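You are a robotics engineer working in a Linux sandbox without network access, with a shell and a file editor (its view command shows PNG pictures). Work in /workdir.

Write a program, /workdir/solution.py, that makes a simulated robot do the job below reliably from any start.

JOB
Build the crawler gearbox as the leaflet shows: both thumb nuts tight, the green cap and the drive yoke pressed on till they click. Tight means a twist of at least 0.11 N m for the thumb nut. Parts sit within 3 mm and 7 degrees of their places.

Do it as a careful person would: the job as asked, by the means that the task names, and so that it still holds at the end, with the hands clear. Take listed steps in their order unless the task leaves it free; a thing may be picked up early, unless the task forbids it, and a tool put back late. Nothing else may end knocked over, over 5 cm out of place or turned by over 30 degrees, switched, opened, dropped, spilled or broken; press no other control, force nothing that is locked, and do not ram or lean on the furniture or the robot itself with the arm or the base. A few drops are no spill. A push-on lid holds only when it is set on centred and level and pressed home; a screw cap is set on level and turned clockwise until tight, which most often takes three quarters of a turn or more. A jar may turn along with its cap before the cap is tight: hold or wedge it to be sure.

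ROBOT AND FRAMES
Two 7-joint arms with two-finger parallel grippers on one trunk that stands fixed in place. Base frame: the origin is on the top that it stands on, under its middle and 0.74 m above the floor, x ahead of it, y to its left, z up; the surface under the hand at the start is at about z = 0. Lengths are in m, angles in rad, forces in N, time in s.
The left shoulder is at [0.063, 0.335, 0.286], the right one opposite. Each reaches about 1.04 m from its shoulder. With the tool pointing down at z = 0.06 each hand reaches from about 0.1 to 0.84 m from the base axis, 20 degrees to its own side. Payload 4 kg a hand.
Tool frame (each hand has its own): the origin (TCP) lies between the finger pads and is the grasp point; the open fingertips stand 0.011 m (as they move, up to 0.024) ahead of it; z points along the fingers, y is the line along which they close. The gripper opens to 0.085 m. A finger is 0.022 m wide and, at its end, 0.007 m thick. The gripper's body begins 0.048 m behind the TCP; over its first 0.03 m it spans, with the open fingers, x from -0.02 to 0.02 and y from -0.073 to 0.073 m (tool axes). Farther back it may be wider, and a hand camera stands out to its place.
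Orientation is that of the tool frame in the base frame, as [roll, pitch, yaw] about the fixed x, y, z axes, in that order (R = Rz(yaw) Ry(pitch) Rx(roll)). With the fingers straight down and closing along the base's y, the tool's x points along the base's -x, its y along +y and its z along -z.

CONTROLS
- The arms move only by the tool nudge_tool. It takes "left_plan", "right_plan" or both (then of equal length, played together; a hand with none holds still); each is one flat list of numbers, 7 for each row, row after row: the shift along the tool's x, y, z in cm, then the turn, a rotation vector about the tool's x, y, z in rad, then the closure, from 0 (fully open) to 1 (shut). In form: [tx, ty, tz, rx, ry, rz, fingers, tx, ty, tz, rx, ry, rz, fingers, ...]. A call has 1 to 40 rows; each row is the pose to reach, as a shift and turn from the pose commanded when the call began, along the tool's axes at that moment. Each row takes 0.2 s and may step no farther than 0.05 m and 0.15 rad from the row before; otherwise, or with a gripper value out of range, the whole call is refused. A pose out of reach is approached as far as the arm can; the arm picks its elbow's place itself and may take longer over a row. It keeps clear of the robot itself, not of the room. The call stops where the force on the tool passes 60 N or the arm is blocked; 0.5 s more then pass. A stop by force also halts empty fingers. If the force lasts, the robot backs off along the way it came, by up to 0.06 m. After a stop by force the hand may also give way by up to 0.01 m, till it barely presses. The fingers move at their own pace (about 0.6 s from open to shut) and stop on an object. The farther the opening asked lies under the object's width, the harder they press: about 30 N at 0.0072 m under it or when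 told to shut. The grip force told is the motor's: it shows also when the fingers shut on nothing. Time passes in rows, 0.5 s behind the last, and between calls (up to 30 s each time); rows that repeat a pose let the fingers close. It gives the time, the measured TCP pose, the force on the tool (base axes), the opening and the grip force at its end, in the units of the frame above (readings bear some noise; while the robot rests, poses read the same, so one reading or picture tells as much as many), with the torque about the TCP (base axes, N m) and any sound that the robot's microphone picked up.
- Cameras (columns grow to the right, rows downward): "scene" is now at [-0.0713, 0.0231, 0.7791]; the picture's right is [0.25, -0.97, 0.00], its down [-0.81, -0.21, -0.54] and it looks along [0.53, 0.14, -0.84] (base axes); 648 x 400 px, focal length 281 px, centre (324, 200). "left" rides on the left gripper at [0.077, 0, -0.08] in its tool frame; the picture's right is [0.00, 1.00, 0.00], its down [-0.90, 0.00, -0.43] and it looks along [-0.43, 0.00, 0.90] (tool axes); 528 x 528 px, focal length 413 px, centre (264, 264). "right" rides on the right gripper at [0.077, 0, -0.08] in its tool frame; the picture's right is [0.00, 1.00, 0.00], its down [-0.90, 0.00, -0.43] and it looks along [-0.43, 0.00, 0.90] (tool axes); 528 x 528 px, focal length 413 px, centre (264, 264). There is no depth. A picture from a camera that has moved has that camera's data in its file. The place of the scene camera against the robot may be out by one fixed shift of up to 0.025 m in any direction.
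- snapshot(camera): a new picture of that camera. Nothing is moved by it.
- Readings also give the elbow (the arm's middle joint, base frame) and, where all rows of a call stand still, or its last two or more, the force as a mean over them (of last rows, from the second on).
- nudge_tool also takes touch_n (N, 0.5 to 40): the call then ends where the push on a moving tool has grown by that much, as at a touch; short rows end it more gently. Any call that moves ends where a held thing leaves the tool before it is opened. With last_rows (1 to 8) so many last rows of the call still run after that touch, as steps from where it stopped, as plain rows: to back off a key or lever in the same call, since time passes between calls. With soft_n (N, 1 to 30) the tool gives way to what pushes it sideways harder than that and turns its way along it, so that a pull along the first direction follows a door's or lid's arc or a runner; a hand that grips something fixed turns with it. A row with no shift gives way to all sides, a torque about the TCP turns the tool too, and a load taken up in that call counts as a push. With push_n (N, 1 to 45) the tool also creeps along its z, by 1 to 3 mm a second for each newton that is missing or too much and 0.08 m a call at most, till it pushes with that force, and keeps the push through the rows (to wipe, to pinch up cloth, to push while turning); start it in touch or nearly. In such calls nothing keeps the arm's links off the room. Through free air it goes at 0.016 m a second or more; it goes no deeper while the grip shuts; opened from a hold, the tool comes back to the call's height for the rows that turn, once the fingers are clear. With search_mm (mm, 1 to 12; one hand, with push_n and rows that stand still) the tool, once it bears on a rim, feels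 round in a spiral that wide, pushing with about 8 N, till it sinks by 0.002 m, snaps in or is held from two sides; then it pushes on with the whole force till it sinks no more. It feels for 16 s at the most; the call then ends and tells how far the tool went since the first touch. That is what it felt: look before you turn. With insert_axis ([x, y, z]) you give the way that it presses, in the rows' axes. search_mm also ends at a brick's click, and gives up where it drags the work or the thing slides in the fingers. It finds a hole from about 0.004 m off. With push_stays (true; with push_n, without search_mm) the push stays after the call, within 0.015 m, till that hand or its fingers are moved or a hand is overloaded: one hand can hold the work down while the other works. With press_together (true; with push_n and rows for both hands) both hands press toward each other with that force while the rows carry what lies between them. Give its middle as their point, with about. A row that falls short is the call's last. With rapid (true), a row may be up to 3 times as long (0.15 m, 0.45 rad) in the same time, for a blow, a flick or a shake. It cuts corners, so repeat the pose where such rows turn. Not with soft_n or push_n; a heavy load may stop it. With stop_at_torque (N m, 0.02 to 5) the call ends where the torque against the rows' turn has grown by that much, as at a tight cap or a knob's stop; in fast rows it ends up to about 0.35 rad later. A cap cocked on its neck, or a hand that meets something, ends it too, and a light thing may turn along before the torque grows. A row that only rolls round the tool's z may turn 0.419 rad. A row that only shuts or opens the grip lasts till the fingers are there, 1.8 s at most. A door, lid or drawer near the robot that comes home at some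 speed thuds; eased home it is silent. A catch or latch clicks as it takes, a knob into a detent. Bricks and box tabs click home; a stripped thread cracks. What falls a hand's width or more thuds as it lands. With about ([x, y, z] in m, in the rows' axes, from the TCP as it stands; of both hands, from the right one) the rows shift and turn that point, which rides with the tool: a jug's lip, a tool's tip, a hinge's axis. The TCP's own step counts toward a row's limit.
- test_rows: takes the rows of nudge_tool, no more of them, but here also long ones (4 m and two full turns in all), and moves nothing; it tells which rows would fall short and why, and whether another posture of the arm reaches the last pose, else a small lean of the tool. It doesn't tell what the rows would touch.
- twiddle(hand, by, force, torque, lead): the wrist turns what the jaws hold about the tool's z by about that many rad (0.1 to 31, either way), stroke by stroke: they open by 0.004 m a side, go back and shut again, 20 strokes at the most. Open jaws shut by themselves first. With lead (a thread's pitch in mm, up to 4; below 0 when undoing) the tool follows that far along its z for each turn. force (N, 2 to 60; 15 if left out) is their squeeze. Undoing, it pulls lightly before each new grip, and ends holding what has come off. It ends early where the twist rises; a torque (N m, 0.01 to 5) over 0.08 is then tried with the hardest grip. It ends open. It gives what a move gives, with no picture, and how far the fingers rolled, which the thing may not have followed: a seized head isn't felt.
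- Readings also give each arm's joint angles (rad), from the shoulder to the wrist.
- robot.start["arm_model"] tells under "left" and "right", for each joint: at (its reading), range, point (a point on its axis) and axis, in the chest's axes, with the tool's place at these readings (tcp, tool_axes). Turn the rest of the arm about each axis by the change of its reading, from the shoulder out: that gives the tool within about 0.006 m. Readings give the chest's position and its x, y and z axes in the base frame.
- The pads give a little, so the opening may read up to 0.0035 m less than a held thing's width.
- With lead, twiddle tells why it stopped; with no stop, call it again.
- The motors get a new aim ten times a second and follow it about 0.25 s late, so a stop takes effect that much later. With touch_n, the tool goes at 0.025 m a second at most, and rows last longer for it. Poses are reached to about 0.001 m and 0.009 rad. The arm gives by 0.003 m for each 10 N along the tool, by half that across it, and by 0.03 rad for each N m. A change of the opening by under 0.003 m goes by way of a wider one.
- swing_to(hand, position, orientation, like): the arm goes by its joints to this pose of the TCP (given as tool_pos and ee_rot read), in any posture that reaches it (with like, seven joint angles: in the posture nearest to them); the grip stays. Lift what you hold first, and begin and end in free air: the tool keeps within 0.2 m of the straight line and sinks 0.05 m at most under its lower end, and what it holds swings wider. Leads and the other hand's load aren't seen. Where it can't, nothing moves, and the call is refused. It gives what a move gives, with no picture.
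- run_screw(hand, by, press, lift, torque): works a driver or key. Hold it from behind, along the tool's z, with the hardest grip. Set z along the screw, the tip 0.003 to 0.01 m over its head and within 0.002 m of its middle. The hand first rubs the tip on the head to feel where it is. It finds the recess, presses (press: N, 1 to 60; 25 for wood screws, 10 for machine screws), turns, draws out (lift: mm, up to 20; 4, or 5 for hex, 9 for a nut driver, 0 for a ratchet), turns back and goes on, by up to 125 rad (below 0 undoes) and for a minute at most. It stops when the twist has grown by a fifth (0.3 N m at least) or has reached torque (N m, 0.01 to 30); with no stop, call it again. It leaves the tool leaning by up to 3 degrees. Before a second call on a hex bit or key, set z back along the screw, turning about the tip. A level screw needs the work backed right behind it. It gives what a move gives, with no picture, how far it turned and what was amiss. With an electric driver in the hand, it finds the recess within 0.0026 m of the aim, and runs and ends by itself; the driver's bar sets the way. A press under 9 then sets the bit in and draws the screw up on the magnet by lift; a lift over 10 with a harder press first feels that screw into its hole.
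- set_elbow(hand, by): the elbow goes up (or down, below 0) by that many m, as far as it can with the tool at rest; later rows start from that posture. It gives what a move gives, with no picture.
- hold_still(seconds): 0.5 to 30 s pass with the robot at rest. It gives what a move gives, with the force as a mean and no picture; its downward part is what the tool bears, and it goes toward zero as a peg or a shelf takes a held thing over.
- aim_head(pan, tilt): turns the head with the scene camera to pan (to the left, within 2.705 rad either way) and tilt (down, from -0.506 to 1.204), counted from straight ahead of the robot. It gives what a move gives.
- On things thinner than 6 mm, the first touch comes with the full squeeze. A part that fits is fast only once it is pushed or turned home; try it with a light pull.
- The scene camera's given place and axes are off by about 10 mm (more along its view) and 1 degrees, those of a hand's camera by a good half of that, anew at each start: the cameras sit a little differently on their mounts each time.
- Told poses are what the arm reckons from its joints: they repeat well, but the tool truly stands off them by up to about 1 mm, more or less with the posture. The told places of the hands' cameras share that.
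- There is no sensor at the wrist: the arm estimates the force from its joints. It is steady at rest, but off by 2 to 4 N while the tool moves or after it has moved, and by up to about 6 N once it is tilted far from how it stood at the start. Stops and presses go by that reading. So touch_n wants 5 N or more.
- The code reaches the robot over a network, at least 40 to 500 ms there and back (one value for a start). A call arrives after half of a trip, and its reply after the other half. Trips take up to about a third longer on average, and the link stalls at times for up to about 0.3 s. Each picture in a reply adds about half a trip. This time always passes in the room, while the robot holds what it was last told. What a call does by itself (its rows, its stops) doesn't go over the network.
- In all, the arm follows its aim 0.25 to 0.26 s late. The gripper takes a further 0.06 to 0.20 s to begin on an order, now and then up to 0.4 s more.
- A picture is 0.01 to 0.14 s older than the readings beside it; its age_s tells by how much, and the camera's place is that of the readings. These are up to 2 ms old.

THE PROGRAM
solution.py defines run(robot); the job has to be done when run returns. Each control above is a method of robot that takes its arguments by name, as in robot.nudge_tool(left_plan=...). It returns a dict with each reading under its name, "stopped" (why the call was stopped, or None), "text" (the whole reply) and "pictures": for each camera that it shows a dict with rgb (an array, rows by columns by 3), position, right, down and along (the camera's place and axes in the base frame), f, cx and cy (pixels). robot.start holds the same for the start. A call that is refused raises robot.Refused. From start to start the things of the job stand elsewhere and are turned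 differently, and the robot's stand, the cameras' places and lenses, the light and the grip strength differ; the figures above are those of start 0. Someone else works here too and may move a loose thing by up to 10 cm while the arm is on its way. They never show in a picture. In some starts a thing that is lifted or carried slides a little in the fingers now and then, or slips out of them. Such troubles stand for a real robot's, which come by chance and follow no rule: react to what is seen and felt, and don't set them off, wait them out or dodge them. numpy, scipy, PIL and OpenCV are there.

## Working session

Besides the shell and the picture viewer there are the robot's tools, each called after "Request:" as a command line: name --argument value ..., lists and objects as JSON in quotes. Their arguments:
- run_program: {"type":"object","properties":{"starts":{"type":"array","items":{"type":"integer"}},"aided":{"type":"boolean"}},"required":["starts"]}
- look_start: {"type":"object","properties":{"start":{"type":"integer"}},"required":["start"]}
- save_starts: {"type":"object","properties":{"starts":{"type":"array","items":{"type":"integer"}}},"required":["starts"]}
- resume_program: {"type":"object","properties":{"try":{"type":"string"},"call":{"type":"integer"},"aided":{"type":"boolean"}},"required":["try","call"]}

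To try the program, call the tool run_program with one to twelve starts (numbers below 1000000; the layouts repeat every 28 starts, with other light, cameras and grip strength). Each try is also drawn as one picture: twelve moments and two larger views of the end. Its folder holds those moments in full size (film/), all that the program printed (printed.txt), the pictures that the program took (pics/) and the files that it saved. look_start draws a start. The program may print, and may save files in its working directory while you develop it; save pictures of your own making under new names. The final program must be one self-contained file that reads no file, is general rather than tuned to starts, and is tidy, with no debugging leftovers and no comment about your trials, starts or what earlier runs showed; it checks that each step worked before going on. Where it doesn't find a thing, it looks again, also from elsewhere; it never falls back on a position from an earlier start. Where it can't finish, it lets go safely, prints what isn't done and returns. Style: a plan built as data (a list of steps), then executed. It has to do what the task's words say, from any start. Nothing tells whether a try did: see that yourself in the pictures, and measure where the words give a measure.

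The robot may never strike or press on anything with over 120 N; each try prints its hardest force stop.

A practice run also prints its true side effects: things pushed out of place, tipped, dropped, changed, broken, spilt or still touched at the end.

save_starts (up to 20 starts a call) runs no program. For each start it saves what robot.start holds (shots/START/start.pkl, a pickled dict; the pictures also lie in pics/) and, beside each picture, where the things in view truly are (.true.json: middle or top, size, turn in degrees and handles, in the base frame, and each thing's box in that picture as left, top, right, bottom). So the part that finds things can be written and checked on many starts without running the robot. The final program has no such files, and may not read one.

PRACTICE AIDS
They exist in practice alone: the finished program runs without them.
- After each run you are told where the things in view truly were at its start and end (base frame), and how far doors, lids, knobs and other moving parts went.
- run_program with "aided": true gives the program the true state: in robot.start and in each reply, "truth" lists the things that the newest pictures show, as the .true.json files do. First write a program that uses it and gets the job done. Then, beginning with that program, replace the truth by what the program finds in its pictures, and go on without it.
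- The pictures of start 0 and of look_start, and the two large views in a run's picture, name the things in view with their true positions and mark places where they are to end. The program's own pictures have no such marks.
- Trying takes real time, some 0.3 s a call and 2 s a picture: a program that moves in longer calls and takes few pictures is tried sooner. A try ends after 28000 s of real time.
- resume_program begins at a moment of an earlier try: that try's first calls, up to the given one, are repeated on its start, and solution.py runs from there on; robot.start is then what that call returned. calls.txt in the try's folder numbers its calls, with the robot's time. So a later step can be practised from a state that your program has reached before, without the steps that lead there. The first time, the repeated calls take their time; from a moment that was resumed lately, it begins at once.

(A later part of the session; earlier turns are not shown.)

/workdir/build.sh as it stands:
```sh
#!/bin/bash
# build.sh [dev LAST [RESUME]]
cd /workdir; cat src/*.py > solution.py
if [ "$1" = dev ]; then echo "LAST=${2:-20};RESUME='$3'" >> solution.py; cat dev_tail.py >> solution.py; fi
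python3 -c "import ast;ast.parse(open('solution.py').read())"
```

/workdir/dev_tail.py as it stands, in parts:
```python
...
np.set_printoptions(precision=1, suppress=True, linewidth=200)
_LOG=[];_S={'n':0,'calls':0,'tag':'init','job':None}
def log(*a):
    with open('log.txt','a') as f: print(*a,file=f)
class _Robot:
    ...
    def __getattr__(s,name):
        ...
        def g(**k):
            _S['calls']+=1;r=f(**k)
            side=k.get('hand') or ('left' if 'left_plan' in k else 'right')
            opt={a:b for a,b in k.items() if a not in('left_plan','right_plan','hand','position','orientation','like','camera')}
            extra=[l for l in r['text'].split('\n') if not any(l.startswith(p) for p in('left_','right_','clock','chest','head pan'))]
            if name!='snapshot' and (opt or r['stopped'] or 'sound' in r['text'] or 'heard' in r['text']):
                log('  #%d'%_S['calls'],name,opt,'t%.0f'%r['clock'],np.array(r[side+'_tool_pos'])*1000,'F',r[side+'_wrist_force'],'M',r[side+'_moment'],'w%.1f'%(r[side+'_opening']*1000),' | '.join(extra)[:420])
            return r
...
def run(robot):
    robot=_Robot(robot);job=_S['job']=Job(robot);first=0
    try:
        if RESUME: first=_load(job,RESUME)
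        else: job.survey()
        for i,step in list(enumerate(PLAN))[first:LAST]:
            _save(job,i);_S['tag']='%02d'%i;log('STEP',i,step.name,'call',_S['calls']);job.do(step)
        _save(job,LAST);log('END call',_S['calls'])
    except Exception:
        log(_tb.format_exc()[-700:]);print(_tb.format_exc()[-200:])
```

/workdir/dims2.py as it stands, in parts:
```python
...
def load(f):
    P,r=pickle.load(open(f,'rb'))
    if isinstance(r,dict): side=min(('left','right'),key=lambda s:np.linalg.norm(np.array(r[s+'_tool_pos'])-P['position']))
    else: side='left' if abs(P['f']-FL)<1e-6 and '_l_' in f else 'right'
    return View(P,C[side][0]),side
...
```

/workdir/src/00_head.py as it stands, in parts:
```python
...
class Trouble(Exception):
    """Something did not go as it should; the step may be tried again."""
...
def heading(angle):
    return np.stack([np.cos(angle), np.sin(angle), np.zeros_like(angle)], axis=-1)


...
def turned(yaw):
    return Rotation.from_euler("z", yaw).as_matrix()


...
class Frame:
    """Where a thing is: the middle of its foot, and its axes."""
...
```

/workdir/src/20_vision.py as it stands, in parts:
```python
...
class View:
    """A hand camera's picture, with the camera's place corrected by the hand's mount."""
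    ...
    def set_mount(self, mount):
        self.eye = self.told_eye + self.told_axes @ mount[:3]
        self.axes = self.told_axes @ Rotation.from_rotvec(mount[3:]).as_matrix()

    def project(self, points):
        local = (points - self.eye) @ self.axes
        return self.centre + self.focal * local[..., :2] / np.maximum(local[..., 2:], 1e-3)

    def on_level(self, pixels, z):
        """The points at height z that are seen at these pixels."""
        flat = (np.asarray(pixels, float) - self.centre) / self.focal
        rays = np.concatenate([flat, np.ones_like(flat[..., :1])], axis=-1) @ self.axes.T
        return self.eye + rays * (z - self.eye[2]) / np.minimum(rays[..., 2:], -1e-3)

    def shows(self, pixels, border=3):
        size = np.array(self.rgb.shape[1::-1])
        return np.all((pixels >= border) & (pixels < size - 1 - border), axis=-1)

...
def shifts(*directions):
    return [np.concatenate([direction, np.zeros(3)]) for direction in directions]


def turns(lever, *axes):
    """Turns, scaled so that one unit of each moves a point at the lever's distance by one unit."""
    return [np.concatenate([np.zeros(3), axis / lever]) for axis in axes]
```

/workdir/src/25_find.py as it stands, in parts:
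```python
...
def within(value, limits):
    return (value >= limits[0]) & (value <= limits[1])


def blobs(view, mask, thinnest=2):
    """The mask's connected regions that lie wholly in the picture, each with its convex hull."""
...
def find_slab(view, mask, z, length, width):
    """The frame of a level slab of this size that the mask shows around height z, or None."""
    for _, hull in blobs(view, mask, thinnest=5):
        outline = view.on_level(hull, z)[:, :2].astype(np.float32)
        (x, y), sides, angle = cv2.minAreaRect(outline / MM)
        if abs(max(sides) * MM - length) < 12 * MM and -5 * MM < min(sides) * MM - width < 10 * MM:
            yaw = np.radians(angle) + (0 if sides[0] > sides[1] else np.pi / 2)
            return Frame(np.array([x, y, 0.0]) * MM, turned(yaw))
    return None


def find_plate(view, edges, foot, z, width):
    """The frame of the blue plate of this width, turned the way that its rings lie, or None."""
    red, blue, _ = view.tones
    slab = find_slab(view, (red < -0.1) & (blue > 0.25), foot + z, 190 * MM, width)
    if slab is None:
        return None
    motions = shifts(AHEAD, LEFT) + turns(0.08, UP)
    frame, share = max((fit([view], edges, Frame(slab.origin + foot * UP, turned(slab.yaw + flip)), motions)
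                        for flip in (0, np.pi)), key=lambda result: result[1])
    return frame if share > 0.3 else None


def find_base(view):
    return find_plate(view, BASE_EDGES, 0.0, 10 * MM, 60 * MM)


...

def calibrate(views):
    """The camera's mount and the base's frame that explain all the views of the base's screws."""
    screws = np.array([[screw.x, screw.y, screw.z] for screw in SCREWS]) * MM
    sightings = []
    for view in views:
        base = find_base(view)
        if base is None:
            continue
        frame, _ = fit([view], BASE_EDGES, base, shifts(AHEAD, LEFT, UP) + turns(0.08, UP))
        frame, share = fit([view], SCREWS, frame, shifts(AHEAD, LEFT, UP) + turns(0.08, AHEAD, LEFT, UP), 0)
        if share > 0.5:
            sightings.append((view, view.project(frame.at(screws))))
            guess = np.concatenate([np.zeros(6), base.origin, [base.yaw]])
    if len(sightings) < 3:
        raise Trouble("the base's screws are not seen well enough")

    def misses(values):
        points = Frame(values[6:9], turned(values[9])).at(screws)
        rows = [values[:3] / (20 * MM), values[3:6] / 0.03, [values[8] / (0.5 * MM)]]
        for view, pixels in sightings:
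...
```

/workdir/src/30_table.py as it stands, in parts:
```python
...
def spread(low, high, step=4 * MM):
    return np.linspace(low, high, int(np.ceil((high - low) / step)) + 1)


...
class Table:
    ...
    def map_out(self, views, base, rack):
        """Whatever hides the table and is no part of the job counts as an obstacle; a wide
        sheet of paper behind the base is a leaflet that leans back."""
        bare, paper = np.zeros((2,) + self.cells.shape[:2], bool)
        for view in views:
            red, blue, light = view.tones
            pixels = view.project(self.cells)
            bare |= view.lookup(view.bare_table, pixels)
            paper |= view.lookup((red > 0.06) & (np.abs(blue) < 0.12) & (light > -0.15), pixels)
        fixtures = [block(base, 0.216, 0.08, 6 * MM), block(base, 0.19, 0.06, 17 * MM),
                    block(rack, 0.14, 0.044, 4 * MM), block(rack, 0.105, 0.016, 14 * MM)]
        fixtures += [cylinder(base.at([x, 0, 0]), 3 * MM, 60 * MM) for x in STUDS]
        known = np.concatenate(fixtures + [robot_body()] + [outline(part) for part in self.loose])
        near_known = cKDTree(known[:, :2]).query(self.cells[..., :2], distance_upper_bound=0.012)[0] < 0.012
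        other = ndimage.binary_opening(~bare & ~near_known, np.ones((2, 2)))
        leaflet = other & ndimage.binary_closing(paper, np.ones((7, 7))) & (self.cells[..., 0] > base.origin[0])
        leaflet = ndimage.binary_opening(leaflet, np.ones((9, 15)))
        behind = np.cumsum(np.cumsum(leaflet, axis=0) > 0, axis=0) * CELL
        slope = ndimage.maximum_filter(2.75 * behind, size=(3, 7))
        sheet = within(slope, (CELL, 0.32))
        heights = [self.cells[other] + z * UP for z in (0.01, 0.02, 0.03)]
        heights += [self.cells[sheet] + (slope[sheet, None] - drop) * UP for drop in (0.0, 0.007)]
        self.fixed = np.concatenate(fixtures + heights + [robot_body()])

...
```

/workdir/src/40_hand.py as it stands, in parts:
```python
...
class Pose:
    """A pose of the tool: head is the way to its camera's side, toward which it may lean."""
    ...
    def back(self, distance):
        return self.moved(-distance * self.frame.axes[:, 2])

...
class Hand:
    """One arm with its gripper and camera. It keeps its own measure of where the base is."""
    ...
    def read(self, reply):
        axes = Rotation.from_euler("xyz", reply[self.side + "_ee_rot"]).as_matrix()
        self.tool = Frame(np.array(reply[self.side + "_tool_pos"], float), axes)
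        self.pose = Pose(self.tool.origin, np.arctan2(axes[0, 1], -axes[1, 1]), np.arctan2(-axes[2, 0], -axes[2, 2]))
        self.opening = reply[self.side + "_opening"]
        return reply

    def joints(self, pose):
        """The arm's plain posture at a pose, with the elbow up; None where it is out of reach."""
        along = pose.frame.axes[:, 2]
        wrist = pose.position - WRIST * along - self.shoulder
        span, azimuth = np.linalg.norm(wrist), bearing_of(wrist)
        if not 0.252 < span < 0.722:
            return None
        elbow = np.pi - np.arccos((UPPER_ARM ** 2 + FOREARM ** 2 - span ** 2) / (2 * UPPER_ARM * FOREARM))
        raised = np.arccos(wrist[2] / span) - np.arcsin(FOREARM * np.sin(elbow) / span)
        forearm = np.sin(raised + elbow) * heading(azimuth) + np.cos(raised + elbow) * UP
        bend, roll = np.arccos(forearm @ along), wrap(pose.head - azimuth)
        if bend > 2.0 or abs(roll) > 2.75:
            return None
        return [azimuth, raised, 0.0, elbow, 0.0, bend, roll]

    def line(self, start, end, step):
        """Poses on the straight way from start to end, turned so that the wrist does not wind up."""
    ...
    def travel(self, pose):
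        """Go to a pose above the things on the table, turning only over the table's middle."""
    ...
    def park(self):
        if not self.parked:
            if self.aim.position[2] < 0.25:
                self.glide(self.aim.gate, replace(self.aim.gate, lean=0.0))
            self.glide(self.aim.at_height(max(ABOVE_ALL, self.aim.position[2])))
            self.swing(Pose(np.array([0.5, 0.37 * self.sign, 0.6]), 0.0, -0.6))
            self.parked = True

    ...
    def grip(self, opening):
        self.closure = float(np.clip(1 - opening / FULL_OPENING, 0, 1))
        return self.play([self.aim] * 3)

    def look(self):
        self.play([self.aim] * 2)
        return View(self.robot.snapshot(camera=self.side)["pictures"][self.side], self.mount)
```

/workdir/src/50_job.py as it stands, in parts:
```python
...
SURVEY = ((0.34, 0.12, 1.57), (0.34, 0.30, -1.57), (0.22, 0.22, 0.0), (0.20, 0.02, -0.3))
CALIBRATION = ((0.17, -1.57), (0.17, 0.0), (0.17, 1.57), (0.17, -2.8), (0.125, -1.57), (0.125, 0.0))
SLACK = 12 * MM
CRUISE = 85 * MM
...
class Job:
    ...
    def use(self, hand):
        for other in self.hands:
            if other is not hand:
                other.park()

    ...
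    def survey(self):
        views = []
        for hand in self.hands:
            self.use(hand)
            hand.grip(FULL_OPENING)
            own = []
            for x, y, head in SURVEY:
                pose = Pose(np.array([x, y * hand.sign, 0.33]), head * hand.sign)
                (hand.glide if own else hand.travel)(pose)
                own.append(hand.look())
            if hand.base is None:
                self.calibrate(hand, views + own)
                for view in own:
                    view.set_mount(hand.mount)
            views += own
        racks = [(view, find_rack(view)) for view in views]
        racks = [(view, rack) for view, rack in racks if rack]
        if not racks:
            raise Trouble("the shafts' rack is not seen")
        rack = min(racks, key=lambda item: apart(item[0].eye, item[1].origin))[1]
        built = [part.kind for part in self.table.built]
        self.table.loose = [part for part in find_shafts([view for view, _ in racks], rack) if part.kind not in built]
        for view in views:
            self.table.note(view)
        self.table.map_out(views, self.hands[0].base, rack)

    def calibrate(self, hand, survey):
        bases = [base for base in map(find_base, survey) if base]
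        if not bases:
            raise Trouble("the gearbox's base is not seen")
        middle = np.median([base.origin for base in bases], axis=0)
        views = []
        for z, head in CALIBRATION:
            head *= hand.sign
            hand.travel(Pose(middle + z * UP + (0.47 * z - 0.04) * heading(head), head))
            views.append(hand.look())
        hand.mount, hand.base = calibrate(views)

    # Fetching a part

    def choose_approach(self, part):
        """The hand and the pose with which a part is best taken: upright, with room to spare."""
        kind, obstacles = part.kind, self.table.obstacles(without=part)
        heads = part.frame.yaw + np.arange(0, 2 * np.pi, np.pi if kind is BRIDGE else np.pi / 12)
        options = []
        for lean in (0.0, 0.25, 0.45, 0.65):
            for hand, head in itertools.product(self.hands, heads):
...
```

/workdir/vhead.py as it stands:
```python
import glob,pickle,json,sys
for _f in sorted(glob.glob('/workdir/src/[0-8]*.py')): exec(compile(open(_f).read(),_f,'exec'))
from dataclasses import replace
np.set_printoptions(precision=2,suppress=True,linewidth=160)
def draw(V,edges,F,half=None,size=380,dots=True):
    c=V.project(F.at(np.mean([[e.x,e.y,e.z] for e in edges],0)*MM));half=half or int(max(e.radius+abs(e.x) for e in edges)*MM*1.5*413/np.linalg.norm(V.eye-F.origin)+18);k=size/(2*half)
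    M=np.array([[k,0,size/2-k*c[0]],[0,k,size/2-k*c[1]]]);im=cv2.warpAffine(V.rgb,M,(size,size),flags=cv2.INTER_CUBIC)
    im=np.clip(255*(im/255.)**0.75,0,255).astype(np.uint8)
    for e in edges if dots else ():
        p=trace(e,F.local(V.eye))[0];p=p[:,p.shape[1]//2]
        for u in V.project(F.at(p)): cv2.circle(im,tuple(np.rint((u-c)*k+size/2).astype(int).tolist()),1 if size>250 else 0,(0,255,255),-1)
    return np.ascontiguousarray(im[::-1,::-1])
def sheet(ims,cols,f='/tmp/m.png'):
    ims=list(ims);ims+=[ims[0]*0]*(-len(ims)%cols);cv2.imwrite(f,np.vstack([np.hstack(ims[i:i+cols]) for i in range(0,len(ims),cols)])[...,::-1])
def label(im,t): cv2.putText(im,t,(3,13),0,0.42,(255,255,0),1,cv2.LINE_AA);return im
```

```bash
cd /workdir && python3 - <<'EOF'
s=open('src/25_find.py').read()
a=s.index("    motions = shifts(AHEAD, LEFT) + turns(0.08, UP)\n");b=s.index("def find_base(")
s=s[:a]+'''    frame = Frame(slab.origin + foot * UP, slab.axes)
    middle_ring = [edge for edge in edges if edge.x == MIDDLE / MM]
    both_ways = [edge for edge in edges if edge not in middle_ring]
    for _ in range(3):
        frame, share = fit([view], both_ways, frame, shifts(AHEAD, LEFT, UP) + turns(0.08, UP))
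    ways = frame, Frame(frame.origin, turned(frame.yaw + np.pi))
    frame = max(ways, key=lambda way: fit([view], middle_ring, way, shifts(AHEAD, LEFT), 0)[1])
    return frame if share > 0.4 else None


'''+s[b:]
s=s.replace('''        frame, _ = fit([view], BASE_EDGES, base, shifts(AHEAD, LEFT, UP) + turns(0.08, UP))
        frame, share = fit([view], SCREWS, frame,''','''        frame, share = fit([view], SCREWS, base,''').replace("if share > 0.5:\n            sight","if share > 0.75:\n            sight")
open('src/25_find.py','w').write(s)
EOF
cat > t3.py <<'EOF'
from vhead import *
for side in('right','left'):
    fs=sorted(glob.glob(f'runs/007_start0/cal_{side}*'));Vs=[View(pickle.load(open(f,'rb'))[0],np.zeros(6)) for f in fs]
    for V,f in zip(Vs,fs):
        b=find_base(V)
        if b is None: continue
        F2,q2=fit([V],SCREWS,b,shifts(AHEAD,LEFT,UP)+turns(0.08,AHEAD,LEFT,UP),0)
        print(round(b.yaw,2),round(q2,2),end=' | ')
    print()
EOF
python3 t3.py; python3 t_map.py
```

```text
-1.57 0.78 | -1.57 0.73 | -1.57 0.83 | -1.57 0.84 | -1.57 0.86 | -1.57 0.81 | -1.57 0.86 | -1.57 0.82 | 
-1.57 0.8 | -1.57 0.72 | -1.57 0.73 | -1.57 0.88 | -1.57 0.96 | -1.57 0.87 | -1.57 0.9 | -1.57 0.87 | -1.57 0.84 | -1.57 0.89 | 
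[True, False, False, True, False, False, True, True, True, True, True, True, True, True]
[-1.39 -2.96 -2.74  0.64 -6.59 -0.25] [275.8    7.81  -0.  ] -1.5740098225912178 2.7432570457458496 [-1.55 -2.85 -2.1   1.87 -5.56 -2.1 ]
[False, False, False, True, False, False, True, True, True, True, True, False, True, True]
[ 5.71  4.64  5.91  4.41 -3.47  7.16] [277.57   7.73   0.  ] -1.5778216746765892 2.5382912158966064 [ 5.97  4.79  5.52  4.53 -2.79 -3.09]
start1 24 1 5.3 bearing[0.1  0.07]:0.25 large gear[0.09 0.  ]:0.45 thumb nut[0.16 0.43]:0.25 large gear[0.1 0. ]:0.25
start10 29 2 6.3 NO bearing[0.23 0.01] idler gear[ 0.25 -0.37]:0.25 NO bearing[ 0.23 -0.  ] green cap[ 0.11 -0.44]:0.45
start13 20 2 4.0 bearing[0.04 0.25]:0.25
start3 21 2 3.8 bearing[-0.01  0.08]:0.25
start4 23 2 3.9 bearing[ 0.08 -0.05]:0.25
start5 20 2 4.1 spacer[ 0.27 -0.36]:0.25 spacer[0.07 0.01]:0.65
start6 21 2 3.6 thumb nut[ 0.11 -0.01]:0.25 bearing[0.25 0.37]:0.25
start7 26 2 5.1 bearing[ 0.12 -0.01]:0.25 bearing[ 0.12 -0.01]:0.25
start8 23 2 4.5 bearing[0.28 0.34]:0.25
start9 30 3 5.8 green cap[ 0.07 -0.08]:0.25 NO green cap[ 0.09 -0.07]
```

View /tmp/m.png

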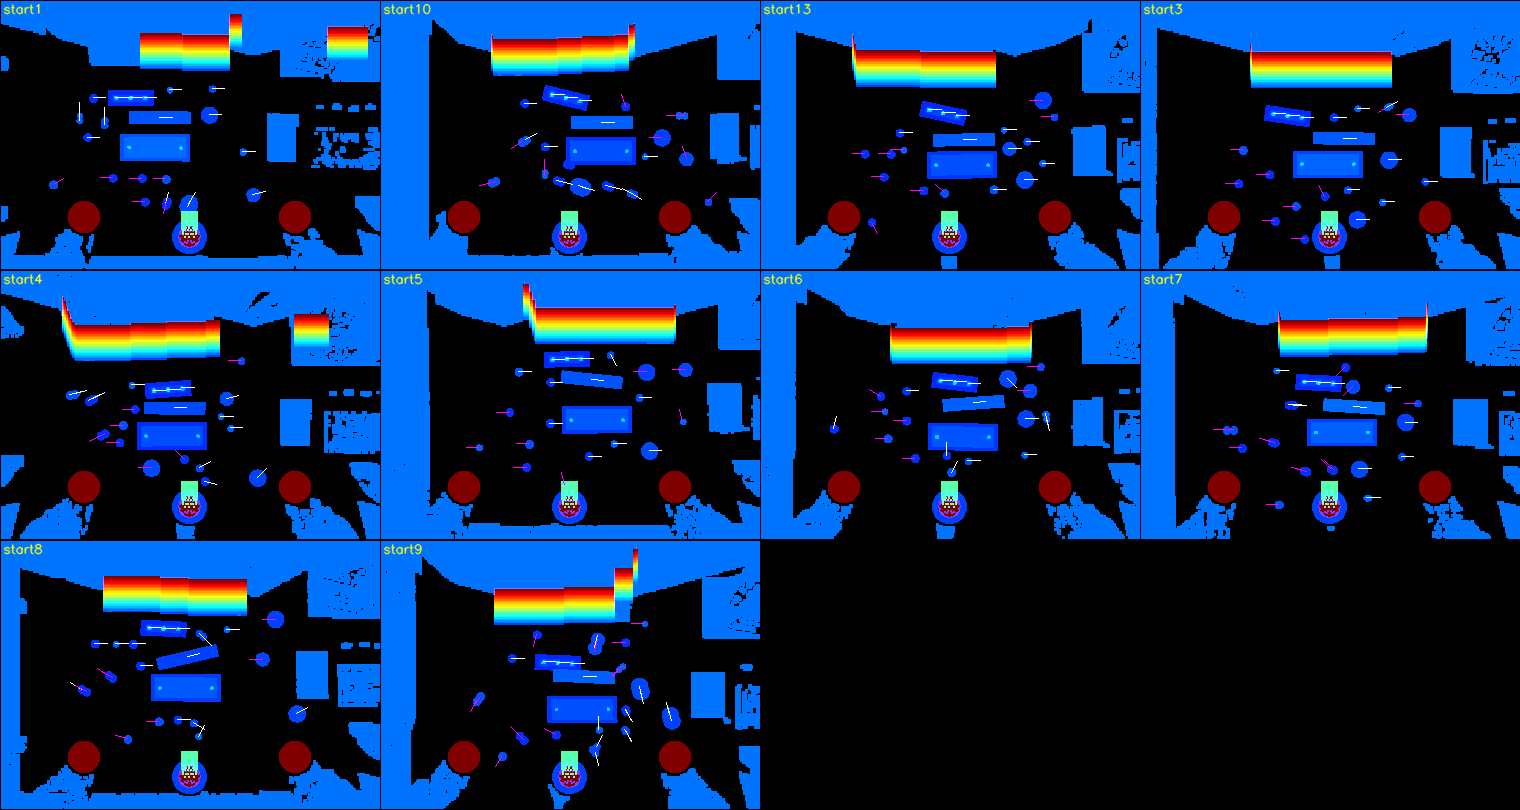

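```bash
cd /workdir && python3 - <<'EOF'
s=open('src/30_table.py').read()
s=s.replace('''        heights = [self.cells''','''        wide = ndimage.binary_opening(ndimage.maximum_filter(other, 3), np.ones((27, 27))) & (slope == 0)
        wall = wide & ~ndimage.binary_erosion(wide)
        heights = [self.cells''',1)
s=s.replace('''        self.fixed = np.concatenate(fixtures + heights''','''        heights += [self.cells[wall] + z * UP for z in spread(0.04, 0.36, 0.01)]
        self.fixed = np.concatenate(fixtures + heights''')
s=s.replace('''"""Whatever hides the table and is no part of the job counts as an obstacle; a wide
        sheet of paper behind the base is a leaflet that leans back."""''','''"""Whatever hides the table and is no part of the job counts as an obstacle: a sheet of
        paper behind the base as a leaflet that leans back, anything else that is wide as a wall."""''')
open('src/30_table.py','w').write(s)
s=open('src/25_find.py').read()
a=s.index("def calibrate(")
s=s[:a]+'''def screw_sightings(view, base):
    """The base's screws that show clearly in a view, as their places on the base and pixels."""
    base, _ = fit([view], BASE_EDGES, base, shifts(AHEAD, LEFT, UP) + turns(0.08, UP), 2 * MM)
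    for screw in SCREWS:
        frame, share = fit([view], [screw], base, shifts(AHEAD, LEFT), 1 * MM)
        place = np.array([screw.x, screw.y, screw.z]) * MM
        pixel = view.project(frame.at(place))
        if share > 0.7 and view.shows(pixel, 12):
            yield view, place, pixel


def calibrate(sightings, base):
    """The camera's mount and the base's frame that explain all sightings of the base's screws."""
    views = {view for view, _, _ in sightings}
    if len(views) < 3 or len(sightings) < 14:
        raise Trouble("the base's screws are not seen well enough")

    def misses(values):
        frame = Frame(values[6:9], turned(values[9]))
        for view in views:
            view.set_mount(values[:6])
        priors = [values[:3] / (20 * MM), values[3:6] / 0.03, [values[8] / (0.5 * MM)]]
        return np.concatenate([view.project(frame.at(place)) - pixel for view, place, pixel in sightings] + priors)

    guess = np.concatenate([np.zeros(6), base.origin, [base.yaw]])
    result = least_squares(misses, guess, loss="soft_l1", f_scale=0.5, x_scale=0.01)
    if np.median(np.abs(result.fun)) > 0.6:
        raise Trouble("the views of the base do not agree")
    return result.x[:6], Frame(result.x[6:9], turned(result.x[9]))


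'''
open('src/25_find.py','w').write(s)
s=open('src/50_job.py').read()
a=s.index("        middle = np.median([base.origin");b=s.index("    # Fetching a part")
s=s[:a]+'''        base = bases[0]
        sightings = []
        for head in hand.sign * np.array([1.57, 0.0, -1.57, -2.8]):
            hand.travel(Pose(base.origin * (1, 1, 0) + 0.18 * UP + 0.04 * heading(head), head))
            view = hand.look()
            seen = find_base(view)
            sightings += screw_sightings(view, seen) if seen else []
        hand.mount, base = calibrate(sightings, base)
        along = base.yaw + (0 if hand.side == "left" else np.pi)
        for x, head in ((STUDS[0], along), (0, along), (STUDS[1], along), (0, 0.0)):
            hand.travel(Pose(base.at([x, 0, 0.12]), head))
            sightings += screw_sightings(hand.look(), base)
        hand.mount, hand.base = calibrate(sightings, base)

'''+s[b:]
s=s.replace("CALIBRATION = ((0.17, -1.57), (0.17, 0.0), (0.17, 1.57), (0.17, -2.8), (0.125, -1.57), (0.125, 0.0))\n","")
open('src/50_job.py','w').write(s)
s=open('src/40_hand.py').read()
s=s.replace("0.37 * self.sign, 0.6","0.33 * self.sign, 0.6")
open('src/40_hand.py','w').write(s)
EOF
./build.sh dev 9
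```

```text
(no output)
```

Request:
run_program --starts '[0]' --aided true

```text
start 0: the program ran to its end; ended at 15 s after 4 calls; force stops 0; side effects: none; picture: runs/011_start0/film.png
truly, at the start (base frame, m): ball bearing middle [0.065, 0.235, 0.004], turned 177.0 degrees; ball bearing middle [0.158, 0.016, 0.004], turned 118.0 degrees; ball bearing middle [0.451, 0.368, 0.004], turned -44.0 degrees; ball bearing middle [0.351, 0.321, 0.004], turned 58.0 degrees; ball bearing middle [0.147, 0.118, 0.004], turned 103.0 degrees; ball bearing middle [0.097, 0.169, 0.004], turned 50.0 degrees; long shaft middle [0.422, 0.029, 0.039], turned -91.0 degrees; short shaft middle [0.422, -0.016, 0.029], turned -91.0 degrees; output shaft middle [0.423, 0.074, 0.034], turned -91.0 degrees; small gear middle [0.151, -0.043, 0.008], turned -12.0 degrees; idler gear middle [0.142, -0.196, 0.008], turned -34.0 degrees; large gear middle [0.243, 0.188, 0.008], turned -24.0 degrees; spur gear middle [0.378, -0.191, 0.006], turned -86.0 degrees; bearing bridge middle [0.356, 0.012, 0.016], turned -90.0 degrees; spacer middle [0.388, -0.286, 0.012], turned 9.0 degrees; spacer middle [0.472, -0.302, 0.012], turned -131.0 degrees
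truly, at the end (base frame, m): ball bearing middle [0.065, 0.235, 0.004], turned 177.0 degrees; ball bearing middle [0.158, 0.016, 0.004], turned 118.0 degrees; ball bearing middle [0.451, 0.368, 0.004], turned -44.0 degrees; ball bearing middle [0.147, 0.118, 0.004], turned 103.0 degrees; ball bearing middle [0.097, 0.169, 0.004], turned 50.0 degrees; small gear middle [0.151, -0.043, 0.008], turned -12.0 degrees; idler gear middle [0.142, -0.196, 0.008], turned -34.0 degrees; spur gear middle [0.378, -0.191, 0.006], turned -86.0 degrees; bearing bridge middle [0.356, 0.012, 0.016], turned -90.0 degrees; spacer middle [0.388, -0.286, 0.012], turned 9.0 degrees; spacer middle [0.472, -0.302, 0.012], turned -131.0 degrees; thumb nut middle [0.393, 0.249, 0.009], turned -141.0 degrees; retaining cap middle [0.297, -0.172, 0.008], turned -151.0 degrees; drive yoke middle [0.212, -0.016, 0.012], turned -71.0 degrees; plate rest middle [0.356, 0.01, 0.006], turned -90.0 degrees; leaflet middle [0.576, 0.002, 0.133], turned -92.0 degrees
 "solution.py", line 748, in glide
    raise Trouble(f"the {self.side} hand did not get there: {reply['stopped'] or 'out of reach'}")
<run_path>.Trouble: the left hand did not get there: out of reach
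```

```bash
cd /workdir && cat runs/011_start0/log.txt; cut -c1-250 runs/011_start0/calls.txt | tail -5; wc -l solution.py
```

```text
=f(s,*a,**k);after(s,r,*a);return r
  File "solution.py", line 858, in survey
    (hand.glide if own else hand.travel)(pose)
    ~~~~~~~~~~~~~~~~~~~~~~~~~~~~~~~~~~~~^^^^^^
  File "solution.py", line 771, in travel
    self.glide(self.aim.at_height(z), start, replace(start, lean=0.0), replace(end, lean=0.0), end,
    ~~~~~~~~~~^^^^^^^^^^^^^^^^^^^^^^^^^^^^^^^^^^^^^^^^^^^^^^^^^^^^^^^^^^^^^^^^^^^^^^^^^^^^^^^^^^^^^
               pose.at_height(z), pose)
               ^^^^^^^^^^^^^^^^^^^^^^^^
  File "solution.py", line 748, in glide
    raise Trouble(f"the {self.side} hand did not get there: {reply['stopped'] or 'out of reach'}")
<run_path>.Trouble: the left hand did not get there: out of reach

1 1.7 s nudge_tool
2 9.4 s swing_to
3 10.8 s nudge_tool
4 15.0 s nudge_tool
1083 solution.py
```

```bash
cd /workdir && python3 - <<'EOF'
s=open('src/50_job.py').read()
s=s.replace('''            self.use(hand)
            hand.grip(FULL_OPENING)
''','''            self.use(None)
            hand.grip(FULL_OPENING)
''')
open('src/50_job.py','w').write(s)
EOF
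./build.sh dev 9
```

```text
(no output)
```

Request:
run_program --starts '[0]'

```text
start 0: the program ran to its end; ended at 37 s after 11 calls; force stops 0; side effects: none; picture: runs/012_start0/film.png
truly, at the start (base frame, m): ball bearing middle [0.065, 0.235, 0.004], turned 177.0 degrees; ball bearing middle [0.158, 0.016, 0.004], turned 118.0 degrees; ball bearing middle [0.451, 0.368, 0.004], turned -44.0 degrees; ball bearing middle [0.351, 0.321, 0.004], turned 58.0 degrees; ball bearing middle [0.147, 0.118, 0.004], turned 103.0 degrees; ball bearing middle [0.097, 0.169, 0.004], turned 50.0 degrees; long shaft middle [0.422, 0.029, 0.039], turned -91.0 degrees; short shaft middle [0.422, -0.016, 0.029], turned -91.0 degrees; output shaft middle [0.423, 0.074, 0.034], turned -91.0 degrees; small gear middle [0.151, -0.043, 0.008], turned -12.0 degrees; idler gear middle [0.142, -0.196, 0.008], turned -34.0 degrees; large gear middle [0.243, 0.188, 0.008], turned -24.0 degrees; spur gear middle [0.378, -0.191, 0.006], turned -86.0 degrees; bearing bridge middle [0.356, 0.012, 0.016], turned -90.0 degrees; spacer middle [0.388, -0.286, 0.012], turned 9.0 degrees; spacer middle [0.472, -0.302, 0.012], turned -131.0 degrees
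truly, at the end (base frame, m): ball bearing middle [0.065, 0.235, 0.004], turned 177.0 degrees; ball bearing middle [0.158, 0.016, 0.004], turned 118.0 degrees; ball bearing middle [0.451, 0.368, 0.004], turned -44.0 degrees; ball bearing middle [0.351, 0.321, 0.004], turned 58.0 degrees; ball bearing middle [0.147, 0.118, 0.004], turned 103.0 degrees; ball bearing middle [0.097, 0.169, 0.004], turned 50.0 degrees; long shaft middle [0.422, 0.029, 0.039], turned -91.0 degrees; short shaft middle [0.422, -0.016, 0.029], turned -91.0 degrees; output shaft middle [0.423, 0.074, 0.034], turned -91.0 degrees; small gear middle [0.151, -0.043, 0.008], turned -12.0 degrees; idler gear middle [0.142, -0.196, 0.008], turned -34.0 degrees; large gear middle [0.243, 0.188, 0.008], turned -24.0 degrees; spur gear middle [0.378, -0.191, 0.006], turned -86.0 degrees; bearing bridge middle [0.356, 0.012, 0.016], turned -90.0 degrees; spacer middle [0.388, -0.286, 0.012], turned 9.0 degrees; spacer middle [0.472, -0.302, 0.012], turned -131.0 degrees
 "solution.py", line 748, in glide
    raise Trouble(f"the {self.side} hand did not get there: {reply['stopped'] or 'out of reach'}")
<run_path>.Trouble: the left hand did not get there: out of reach
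```

```bash
cd /workdir && tail -7 runs/012_start0/calls.txt; ls runs/012_start0/*.pkl; python3 - <<'EOF'
s=open('dev_tail.py').read()
s=s.replace("""            _S['calls']+=1;r=f(**k)
""","""            _S['calls']+=1;r=f(**k)
            if 'clock' in r and name!='snapshot': _S['last']=r
""").replace("""        log(_tb.format_exc()[-700:]);print(_tb.format_exc()[-200:])""","""        log(_tb.format_exc()[-500:]);print(_tb.format_exc()[-100:])
        for h in job.hands: log(h.side,h.pose.position*1000,round(h.pose.head,2),round(h.pose.lean,2),_S['last'][h.side+'_joint angles'])""")
open('dev_tail.py','w').write(s)
EOF
python3 - <<'EOF'
exec(open('/workdir/vhead.py').read())
class Rb: start=pickle.load(open('/workdir/shots/0/start.pkl','rb'))
h=Hand(Rb,'left')
P=[Pose(np.array([x,y,0.33]),hd) for x,y,hd in SURVEY]
for a,b in zip(P,P[1:]): print([np.round(h.joints(p) or [9]*7,1)[[3,5,6]].tolist() for p in h.line(a,b,0.035)[::4]])
EOF
```

```text
5 20.9 s nudge_tool
6 30.7 s swing_to
7 32.5 s nudge_tool
8 33.6 s swing_to
9 34.8 s nudge_tool
10 35.1 s snapshot
11 36.7 s nudge_tool
runs/012_start0/v001_init.pkl
[[1.7, 1.4, 2.1], [1.7, 1.4, 1.5], [1.8, 1.4, 0.9], [1.8, 1.4, 0.4], [1.8, 1.4, -0.2], [1.8, 1.4, -0.8], [1.9, 1.4, -1.4]]
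[[1.9, 1.4, -1.3], [1.9, 1.4, -0.7], [2.0, 1.4, -0.0], [2.0, 1.4, 0.6]]
[[2.0, 1.4, 0.7], [1.8, 1.4, 0.9]]
```

```bash
cd /workdir && python3 - <<'EOF'
s=open('dev_tail.py').read()
s=s.replace("""            _S['calls']+=1;r=f(**k)
""","""            if TEST and name=='nudge_tool' and len(k)==1: log('  test',s._r.test_rows(**k)['text'][:300])
            _S['calls']+=1;r=f(**k)
            if TEST and name!='snapshot': log(name,r['left_joint angles'],r['right_joint angles'],r['stopped'])
""").replace("_LOG=[];","TEST=1;")
open('dev_tail.py','w').write(s)
EOF
./build.sh dev 9
```

```text
(no output)
```

Request:
run_program --starts '[0]'

```text
start 0: the program ran to its end; ended at 39 s after 17 calls; force stops 0; side effects: none; picture: runs/013_start0/film.png
truly, at the start (base frame, m): ball bearing middle [0.065, 0.235, 0.004], turned 177.0 degrees; ball bearing middle [0.158, 0.016, 0.004], turned 118.0 degrees; ball bearing middle [0.451, 0.368, 0.004], turned -44.0 degrees; ball bearing middle [0.351, 0.321, 0.004], turned 58.0 degrees; ball bearing middle [0.147, 0.118, 0.004], turned 103.0 degrees; ball bearing middle [0.097, 0.169, 0.004], turned 50.0 degrees; long shaft middle [0.422, 0.029, 0.039], turned -91.0 degrees; short shaft middle [0.422, -0.016, 0.029], turned -91.0 degrees; output shaft middle [0.423, 0.074, 0.034], turned -91.0 degrees; small gear middle [0.151, -0.043, 0.008], turned -12.0 degrees; idler gear middle [0.142, -0.196, 0.008], turned -34.0 degrees; large gear middle [0.243, 0.188, 0.008], turned -24.0 degrees; spur gear middle [0.378, -0.191, 0.006], turned -86.0 degrees; bearing bridge middle [0.356, 0.012, 0.016], turned -90.0 degrees; spacer middle [0.388, -0.286, 0.012], turned 9.0 degrees; spacer middle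 [0.472, -0.302, 0.012], turned -131.0 degrees
truly, at the end (base frame, m): ball bearing middle [0.065, 0.235, 0.004], turned 177.0 degrees; ball bearing middle [0.158, 0.016, 0.004], turned 118.0 degrees; ball bearing middle [0.451, 0.368, 0.004], turned -44.0 degrees; ball bearing middle [0.351, 0.321, 0.004], turned 58.0 degrees; ball bearing middle [0.147, 0.118, 0.004], turned 103.0 degrees; ball bearing middle [0.097, 0.169, 0.004], turned 50.0 degrees; long shaft middle [0.422, 0.029, 0.039], turned -91.0 degrees; short shaft middle [0.422, -0.016, 0.029], turned -91.0 degrees; output shaft middle [0.423, 0.074, 0.034], turned -91.0 degrees; small gear middle [0.151, -0.043, 0.008], turned -12.0 degrees; idler gear middle [0.142, -0.196, 0.008], turned -34.0 degrees; large gear middle [0.243, 0.188, 0.008], turned -24.0 degrees; spur gear middle [0.378, -0.191, 0.006], turned -86.0 degrees; bearing bridge middle [0.356, 0.012, 0.016], turned -90.0 degrees; spacer middle [0.388, -0.286, 0.012], turned 9.0 degrees; spacer middle [0.472, -0.302, 0.012], turned -131.0 degrees
y['stopped'] or 'out of reach'}")
<run_path>.Trouble: the left hand did not get there: out of reach
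```

```bash
cd /workdir && cut -c1-330 runs/013_start0/log.txt | grep -v "^  File\|^    \|every row"
```

```text
nudge_tool [0.534, 0.421, 1.079, 1.213, -0.372, 1.71, -2.691] [0.661, 0.311, -0.117, 1.534, 0.037, 1.297, 2.36] None
swing_to [0.019, -0.026, 0.017, 1.103, 0.003, 1.466, -0.003] [0.661, 0.311, -0.117, 1.534, 0.037, 1.297, 2.36] None
nudge_tool [0.021, -0.024, 0.021, 1.101, 0.003, 1.468, -0.003] [0.656, 0.283, -0.134, 1.229, 0.038, 1.63, 2.36] None
swing_to [0.021, -0.024, 0.021, 1.101, 0.003, 1.468, -0.003] [0.211, -0.035, 0.199, 1.112, 0.017, 1.463, -0.01] None
nudge_tool [0.021, -0.024, 0.021, 1.101, 0.003, 1.468, -0.003] [0.211, -0.035, 0.199, 1.112, 0.017, 1.463, -0.009] None
swing_to [-0.19, 0.831, -2.066, 1.471, 0.794, 2.0, 3.06] [0.211, -0.035, 0.199, 1.112, 0.017, 1.463, -0.009] None
nudge_tool [-0.216, 0.93, -2.016, 1.655, 0.857, 1.869, 3.014] [0.211, -0.035, 0.199, 1.112, 0.017, 1.463, -0.009] None
swing_to [-0.237, 0.895, -1.981, 1.651, 0.834, 1.834, 3.053] [0.211, -0.035, 0.199, 1.112, 0.017, 1.463, -0.009] None
nudge_tool [-0.237, 0.897, -1.981, 1.653, 0.834, 1.834, 3.053] [0.211, -0.035, 0.199, 1.112, 0.017, 1.463, -0.009] None
  test left hand would fall short: row 3, 4, 5, 6, 7, 8, 9, 10, 11, 12, 13, 14, 15, 16, 17, 18, 19, 20, 21, 22, 23, 24, 25, 26 (row 3: joint 6, 7 at its end (1 is at the shoulder); short by 0.01 m and 0.157 rad; another posture of the arm reaches the last pose)
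nudge_tool [-0.14, 1.08, -2.203, 1.688, 0.939, 2.047, 3.061] [0.211, -0.035, 0.199, 1.112, 0.017, 1.463, -0.009] None
"solution.py", line 1081, in run
<run_path>.Trouble: the left hand did not get there: out of reach

left [338.3 132.6 329. ] 1.35 0.0 [-0.14, 1.08, -2.203, 1.688, 0.939, 2.047, 3.061]
right [ 499.9 -330.1  599.8] -0.0 -0.6 [0.211, -0.035, 0.199, 1.112, 0.017, 1.463, -0.009]
```

```bash
cd /workdir && sed -i 's/return \[azimuth, raised, 0.0, elbow, 0.0, bend, roll\]/return [-self.sign * azimuth, raised, 0.0, elbow, 0.0, bend, -self.sign * roll]/' src/40_hand.py && sed -i 's/^TEST=1;/TEST=0;/' dev_tail.py && ./build.sh dev 9
```

```text
(no output)
```

Request:
run_program --starts '[0]'

```text
start 0: the program ran to its end; ended at 184 s after 85 calls; force stops 0; side effects: none; picture: runs/014_start0/film.png
truly, at the start (base frame, m): ball bearing middle [0.065, 0.235, 0.004], turned 177.0 degrees; ball bearing middle [0.158, 0.016, 0.004], turned 118.0 degrees; ball bearing middle [0.451, 0.368, 0.004], turned -44.0 degrees; ball bearing middle [0.351, 0.321, 0.004], turned 58.0 degrees; ball bearing middle [0.147, 0.118, 0.004], turned 103.0 degrees; ball bearing middle [0.097, 0.169, 0.004], turned 50.0 degrees; long shaft middle [0.422, 0.029, 0.039], turned -91.0 degrees; short shaft middle [0.422, -0.016, 0.029], turned -91.0 degrees; output shaft middle [0.423, 0.074, 0.034], turned -91.0 degrees; small gear middle [0.151, -0.043, 0.008], turned -12.0 degrees; idler gear middle [0.142, -0.196, 0.008], turned -34.0 degrees; large gear middle [0.243, 0.188, 0.008], turned -24.0 degrees; spur gear middle [0.378, -0.191, 0.006], turned -86.0 degrees; bearing bridge middle [0.356, 0.012, 0.016], turned -90.0 degrees; spacer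 middle [0.388, -0.286, 0.012], turned 9.0 degrees; spacer middle [0.472, -0.302, 0.012], turned -131.0 degrees
truly, at the end (base frame, m): ball bearing middle [0.065, 0.235, 0.004], turned 177.0 degrees; ball bearing middle [0.158, 0.016, 0.004], turned 118.0 degrees; ball bearing middle [0.451, 0.368, 0.004], turned -44.0 degrees; ball bearing middle [0.351, 0.321, 0.004], turned 58.0 degrees; ball bearing middle [0.147, 0.118, 0.004], turned 103.0 degrees; ball bearing middle [0.097, 0.169, 0.004], turned 50.0 degrees; long shaft middle [0.422, 0.029, 0.039], turned -91.0 degrees; short shaft middle [0.422, -0.016, 0.029], turned -91.0 degrees; small gear middle [0.151, -0.043, 0.008], turned -12.0 degrees; idler gear middle [0.142, -0.196, 0.008], turned -34.0 degrees; large gear middle [0.243, 0.188, 0.008], turned -24.0 degrees; spur gear middle [0.378, -0.191, 0.006], turned -86.0 degrees; bearing bridge middle [0.356, 0.012, 0.016], turned -90.0 degrees; spacer middle [0.388, -0.286, 0.012], turned 9.0 degrees; spacer middle [0.472, -0.302, 0.012], turned -131.0 degrees; thumb nut middle [0.293, 0.303, 0.009], turned 49.0 degrees
's screws are not seen well enough")
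<run_path>.Trouble: the base's screws are not seen well enough
```

```bash
cd /workdir && cut -c1-420 runs/014_start0/log.txt | grep -v "^  File\|^    \|every row" | head -70
```

```text
cal left [-1.6 -2.2 -2.6  3.3 -4.9 -6.4] [275.6   7.9   0. ] -1.568
on.py", line 861, in survey
<run_path>.Trouble: the base's screws are not seen well enough

left [499.7 329.8 599.8] 0.0 -0.6 [-0.005, -0.024, 0.002, 1.1, -0.003, 1.471, 0.003]
right [237.8  21.1 180.2] 2.8 0.0 [1.051, 0.354, -0.066, 1.869, 0.033, 0.923, 1.667]
```

```bash
cd /workdir && cat >> vhead.py <<'EOF'
KINDS={s.kind.name:s.kind for s in PLAN}
def loadv(run,n,mount=None):
    d=pickle.load(open(glob.glob(f'/workdir/runs/{run}/v{n:03d}_*')[0],'rb'));V=View(d['pic'],d['mount'] if mount is None else mount)
    V.tool=Frame(*d['tool']);V.base=d['base'] and Frame(*d['base']);V.side=d['side'];V.opening=d['opening'];V.held=d['held'] and (KINDS[d['held'][0]],Frame(*d['held'][1:]));return V
EOF
cat > t3.py <<'EOF'
from vhead import *
ims=[]
for n in list(range(5,9))+list(range(17,21)):
    V=loadv('014_start0',n);b=find_base(V);red,blue,_=V.tones;m=(red<-0.1)&(blue>0.25)
    print(n,b and (b.origin*1000,round(b.yaw,3),len(list(screw_sightings(V,b)))),[np.round(sorted(r[1]),0).tolist() for r in (cv2.minAreaRect(V.on_level(h,0.01)[:,:2].astype(np.float32)*1000) for _,h in blobs(V,m,5)) if 100<max(r[1])<250])
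    if n>10: im=V.rgb.copy();im[m,0]=255;ims.append(cv2.resize(im,(350,350)))
sheet(ims,4)
EOF
python3 t3.py
```

```text
5 (array([278.44,   3.57,  -1.33]), np.float64(-1.572), 7) [[37.0, 193.0], [60.0, 200.0]]
6 (array([271.68,   4.2 ,  -1.34]), np.float64(-1.574), 8) [[35.0, 193.0], [62.0, 191.0]]
7 None [[60.0, 202.0], [37.0, 194.0]]
8 (array([278.37,  11.76,  -0.88]), np.float64(-1.574), 7) [[62.0, 194.0], [40.0, 194.0]]
17 None [[61.0, 205.0], [37.0, 197.0]]
18 (array([283.24,  12.54,   3.6 ]), np.float64(-1.57), 8) [[36.0, 197.0], [63.0, 195.0]]
19 None [[38.0, 198.0], [61.0, 204.0]]
20 (array([270.44,   4.74,   3.53]), np.float64(-1.57), 7) [[63.0, 196.0], [41.0, 198.0]]
```

```bash
cd /workdir && python3 - <<'EOF'
s=open('src/25_find.py').read()
s=s.replace("if abs(max(sides) * MM - length) < 12 * MM and -5 * MM < min(sides) * MM - width < 10 * MM:","if within(max(sides) - length / MM, (-10, 22)) and within(min(sides) - width / MM, (-5, 12)):")
s=s.replace('''    for _ in range(3):
        frame, share = fit([view], both_ways, frame, shifts(AHEAD, LEFT, UP) + turns(0.08, UP))''','''    for span in (6 * MM, 4 * MM, 3 * MM):
        frame, share = fit([view], both_ways, frame, shifts(AHEAD, LEFT, UP) + turns(0.08, UP), span)''')
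open('src/25_find.py','w').write(s)
EOF
python3 t3.py | cut -c1-80; ./build.sh dev 9
```

```text
5 (array([278.44,   3.57,  -1.32]), np.float64(-1.572), 8) [[37.0, 193.0], [60.0
6 (array([271.68,   4.21,  -1.35]), np.float64(-1.574), 8) [[35.0, 193.0], [62.0
7 (array([272.65,  11.22,  -0.98]), np.float64(-1.572), 8) [[60.0, 202.0], [37.0
8 (array([278.37,  11.76,  -0.88]), np.float64(-1.574), 7) [[62.0, 194.0], [40.0
17 (array([282.86,   1.98,   3.76]), np.float64(-1.569), 8) [[61.0, 205.0], [37.
18 (array([283.24,  12.54,   3.59]), np.float64(-1.57), 8) [[36.0, 197.0], [63.0
19 (array([272.3 ,  12.94,   4.15]), np.float64(-1.57), 8) [[38.0, 198.0], [61.0
20 (array([270.44,   4.74,   3.53]), np.float64(-1.57), 7) [[63.0, 196.0], [41.0
```

Request:
run_program --starts '[0]'

```text
start 0: the program ran to its end; ended at 297 s after 133 calls; force stops 0; side effects: gb bearing1 is still touched; picture: runs/015_start0/film.png
truly, at the start (base frame, m): ball bearing middle [0.065, 0.235, 0.004], turned 177.0 degrees; ball bearing middle [0.158, 0.016, 0.004], turned 118.0 degrees; ball bearing middle [0.451, 0.368, 0.004], turned -44.0 degrees; ball bearing middle [0.351, 0.321, 0.004], turned 58.0 degrees; ball bearing middle [0.147, 0.118, 0.004], turned 103.0 degrees; ball bearing middle [0.097, 0.169, 0.004], turned 50.0 degrees; long shaft middle [0.422, 0.029, 0.039], turned -91.0 degrees; short shaft middle [0.422, -0.016, 0.029], turned -91.0 degrees; output shaft middle [0.423, 0.074, 0.034], turned -91.0 degrees; small gear middle [0.151, -0.043, 0.008], turned -12.0 degrees; idler gear middle [0.142, -0.196, 0.008], turned -34.0 degrees; large gear middle [0.243, 0.188, 0.008], turned -24.0 degrees; spur gear middle [0.378, -0.191, 0.006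], turned -86.0 degrees; bearing bridge middle [0.356, 0.012, 0.016], turned -90.0 degrees; spacer middle [0.388, -0.286, 0.012], turned 9.0 degrees; spacer middle [0.472, -0.302, 0.012], turned -131.0 degrees
truly, at the end (base frame, m): ball bearing middle [0.065, 0.235, 0.004], turned 177.0 degrees; ball bearing middle [0.279, 0.045, 0.024], turned 121.0 degrees; ball bearing middle [0.451, 0.368, 0.004], turned -44.0 degrees; ball bearing middle [0.351, 0.321, 0.004], turned 58.0 degrees; ball bearing middle [0.147, 0.118, 0.004], turned 103.0 degrees; ball bearing middle [0.097, 0.169, 0.004], turned 50.0 degrees; small gear middle [0.151, -0.043, 0.008], turned -12.0 degrees; idler gear middle [0.142, -0.196, 0.008], turned -34.0 degrees; large gear middle [0.243, 0.188, 0.008], turned -24.0 degrees; spur gear middle [0.378, -0.191, 0.006], turned -86.0 degrees; bearing bridge middle [0.356, 0.012, 0.016], turned -90.0 degrees; spacer middle [0.388, -0.286, 0.012], turned 9.0 degrees; spacer middle [0.472, -0.302, 0.012], turned -131.0 degrees; thumb nut middle [0.293, 0.303, 0.009], turned 49.0 degrees; thumb nut middle [0.393, 0.249, 0.009], turned -141.0 degrees; retaining cap middle [0.297, -0.172, 0.008], turned -151.0 degrees
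e(f"the {step.name} does not go home")
<run_path>.Trouble: the first lower bearing does not go home
```

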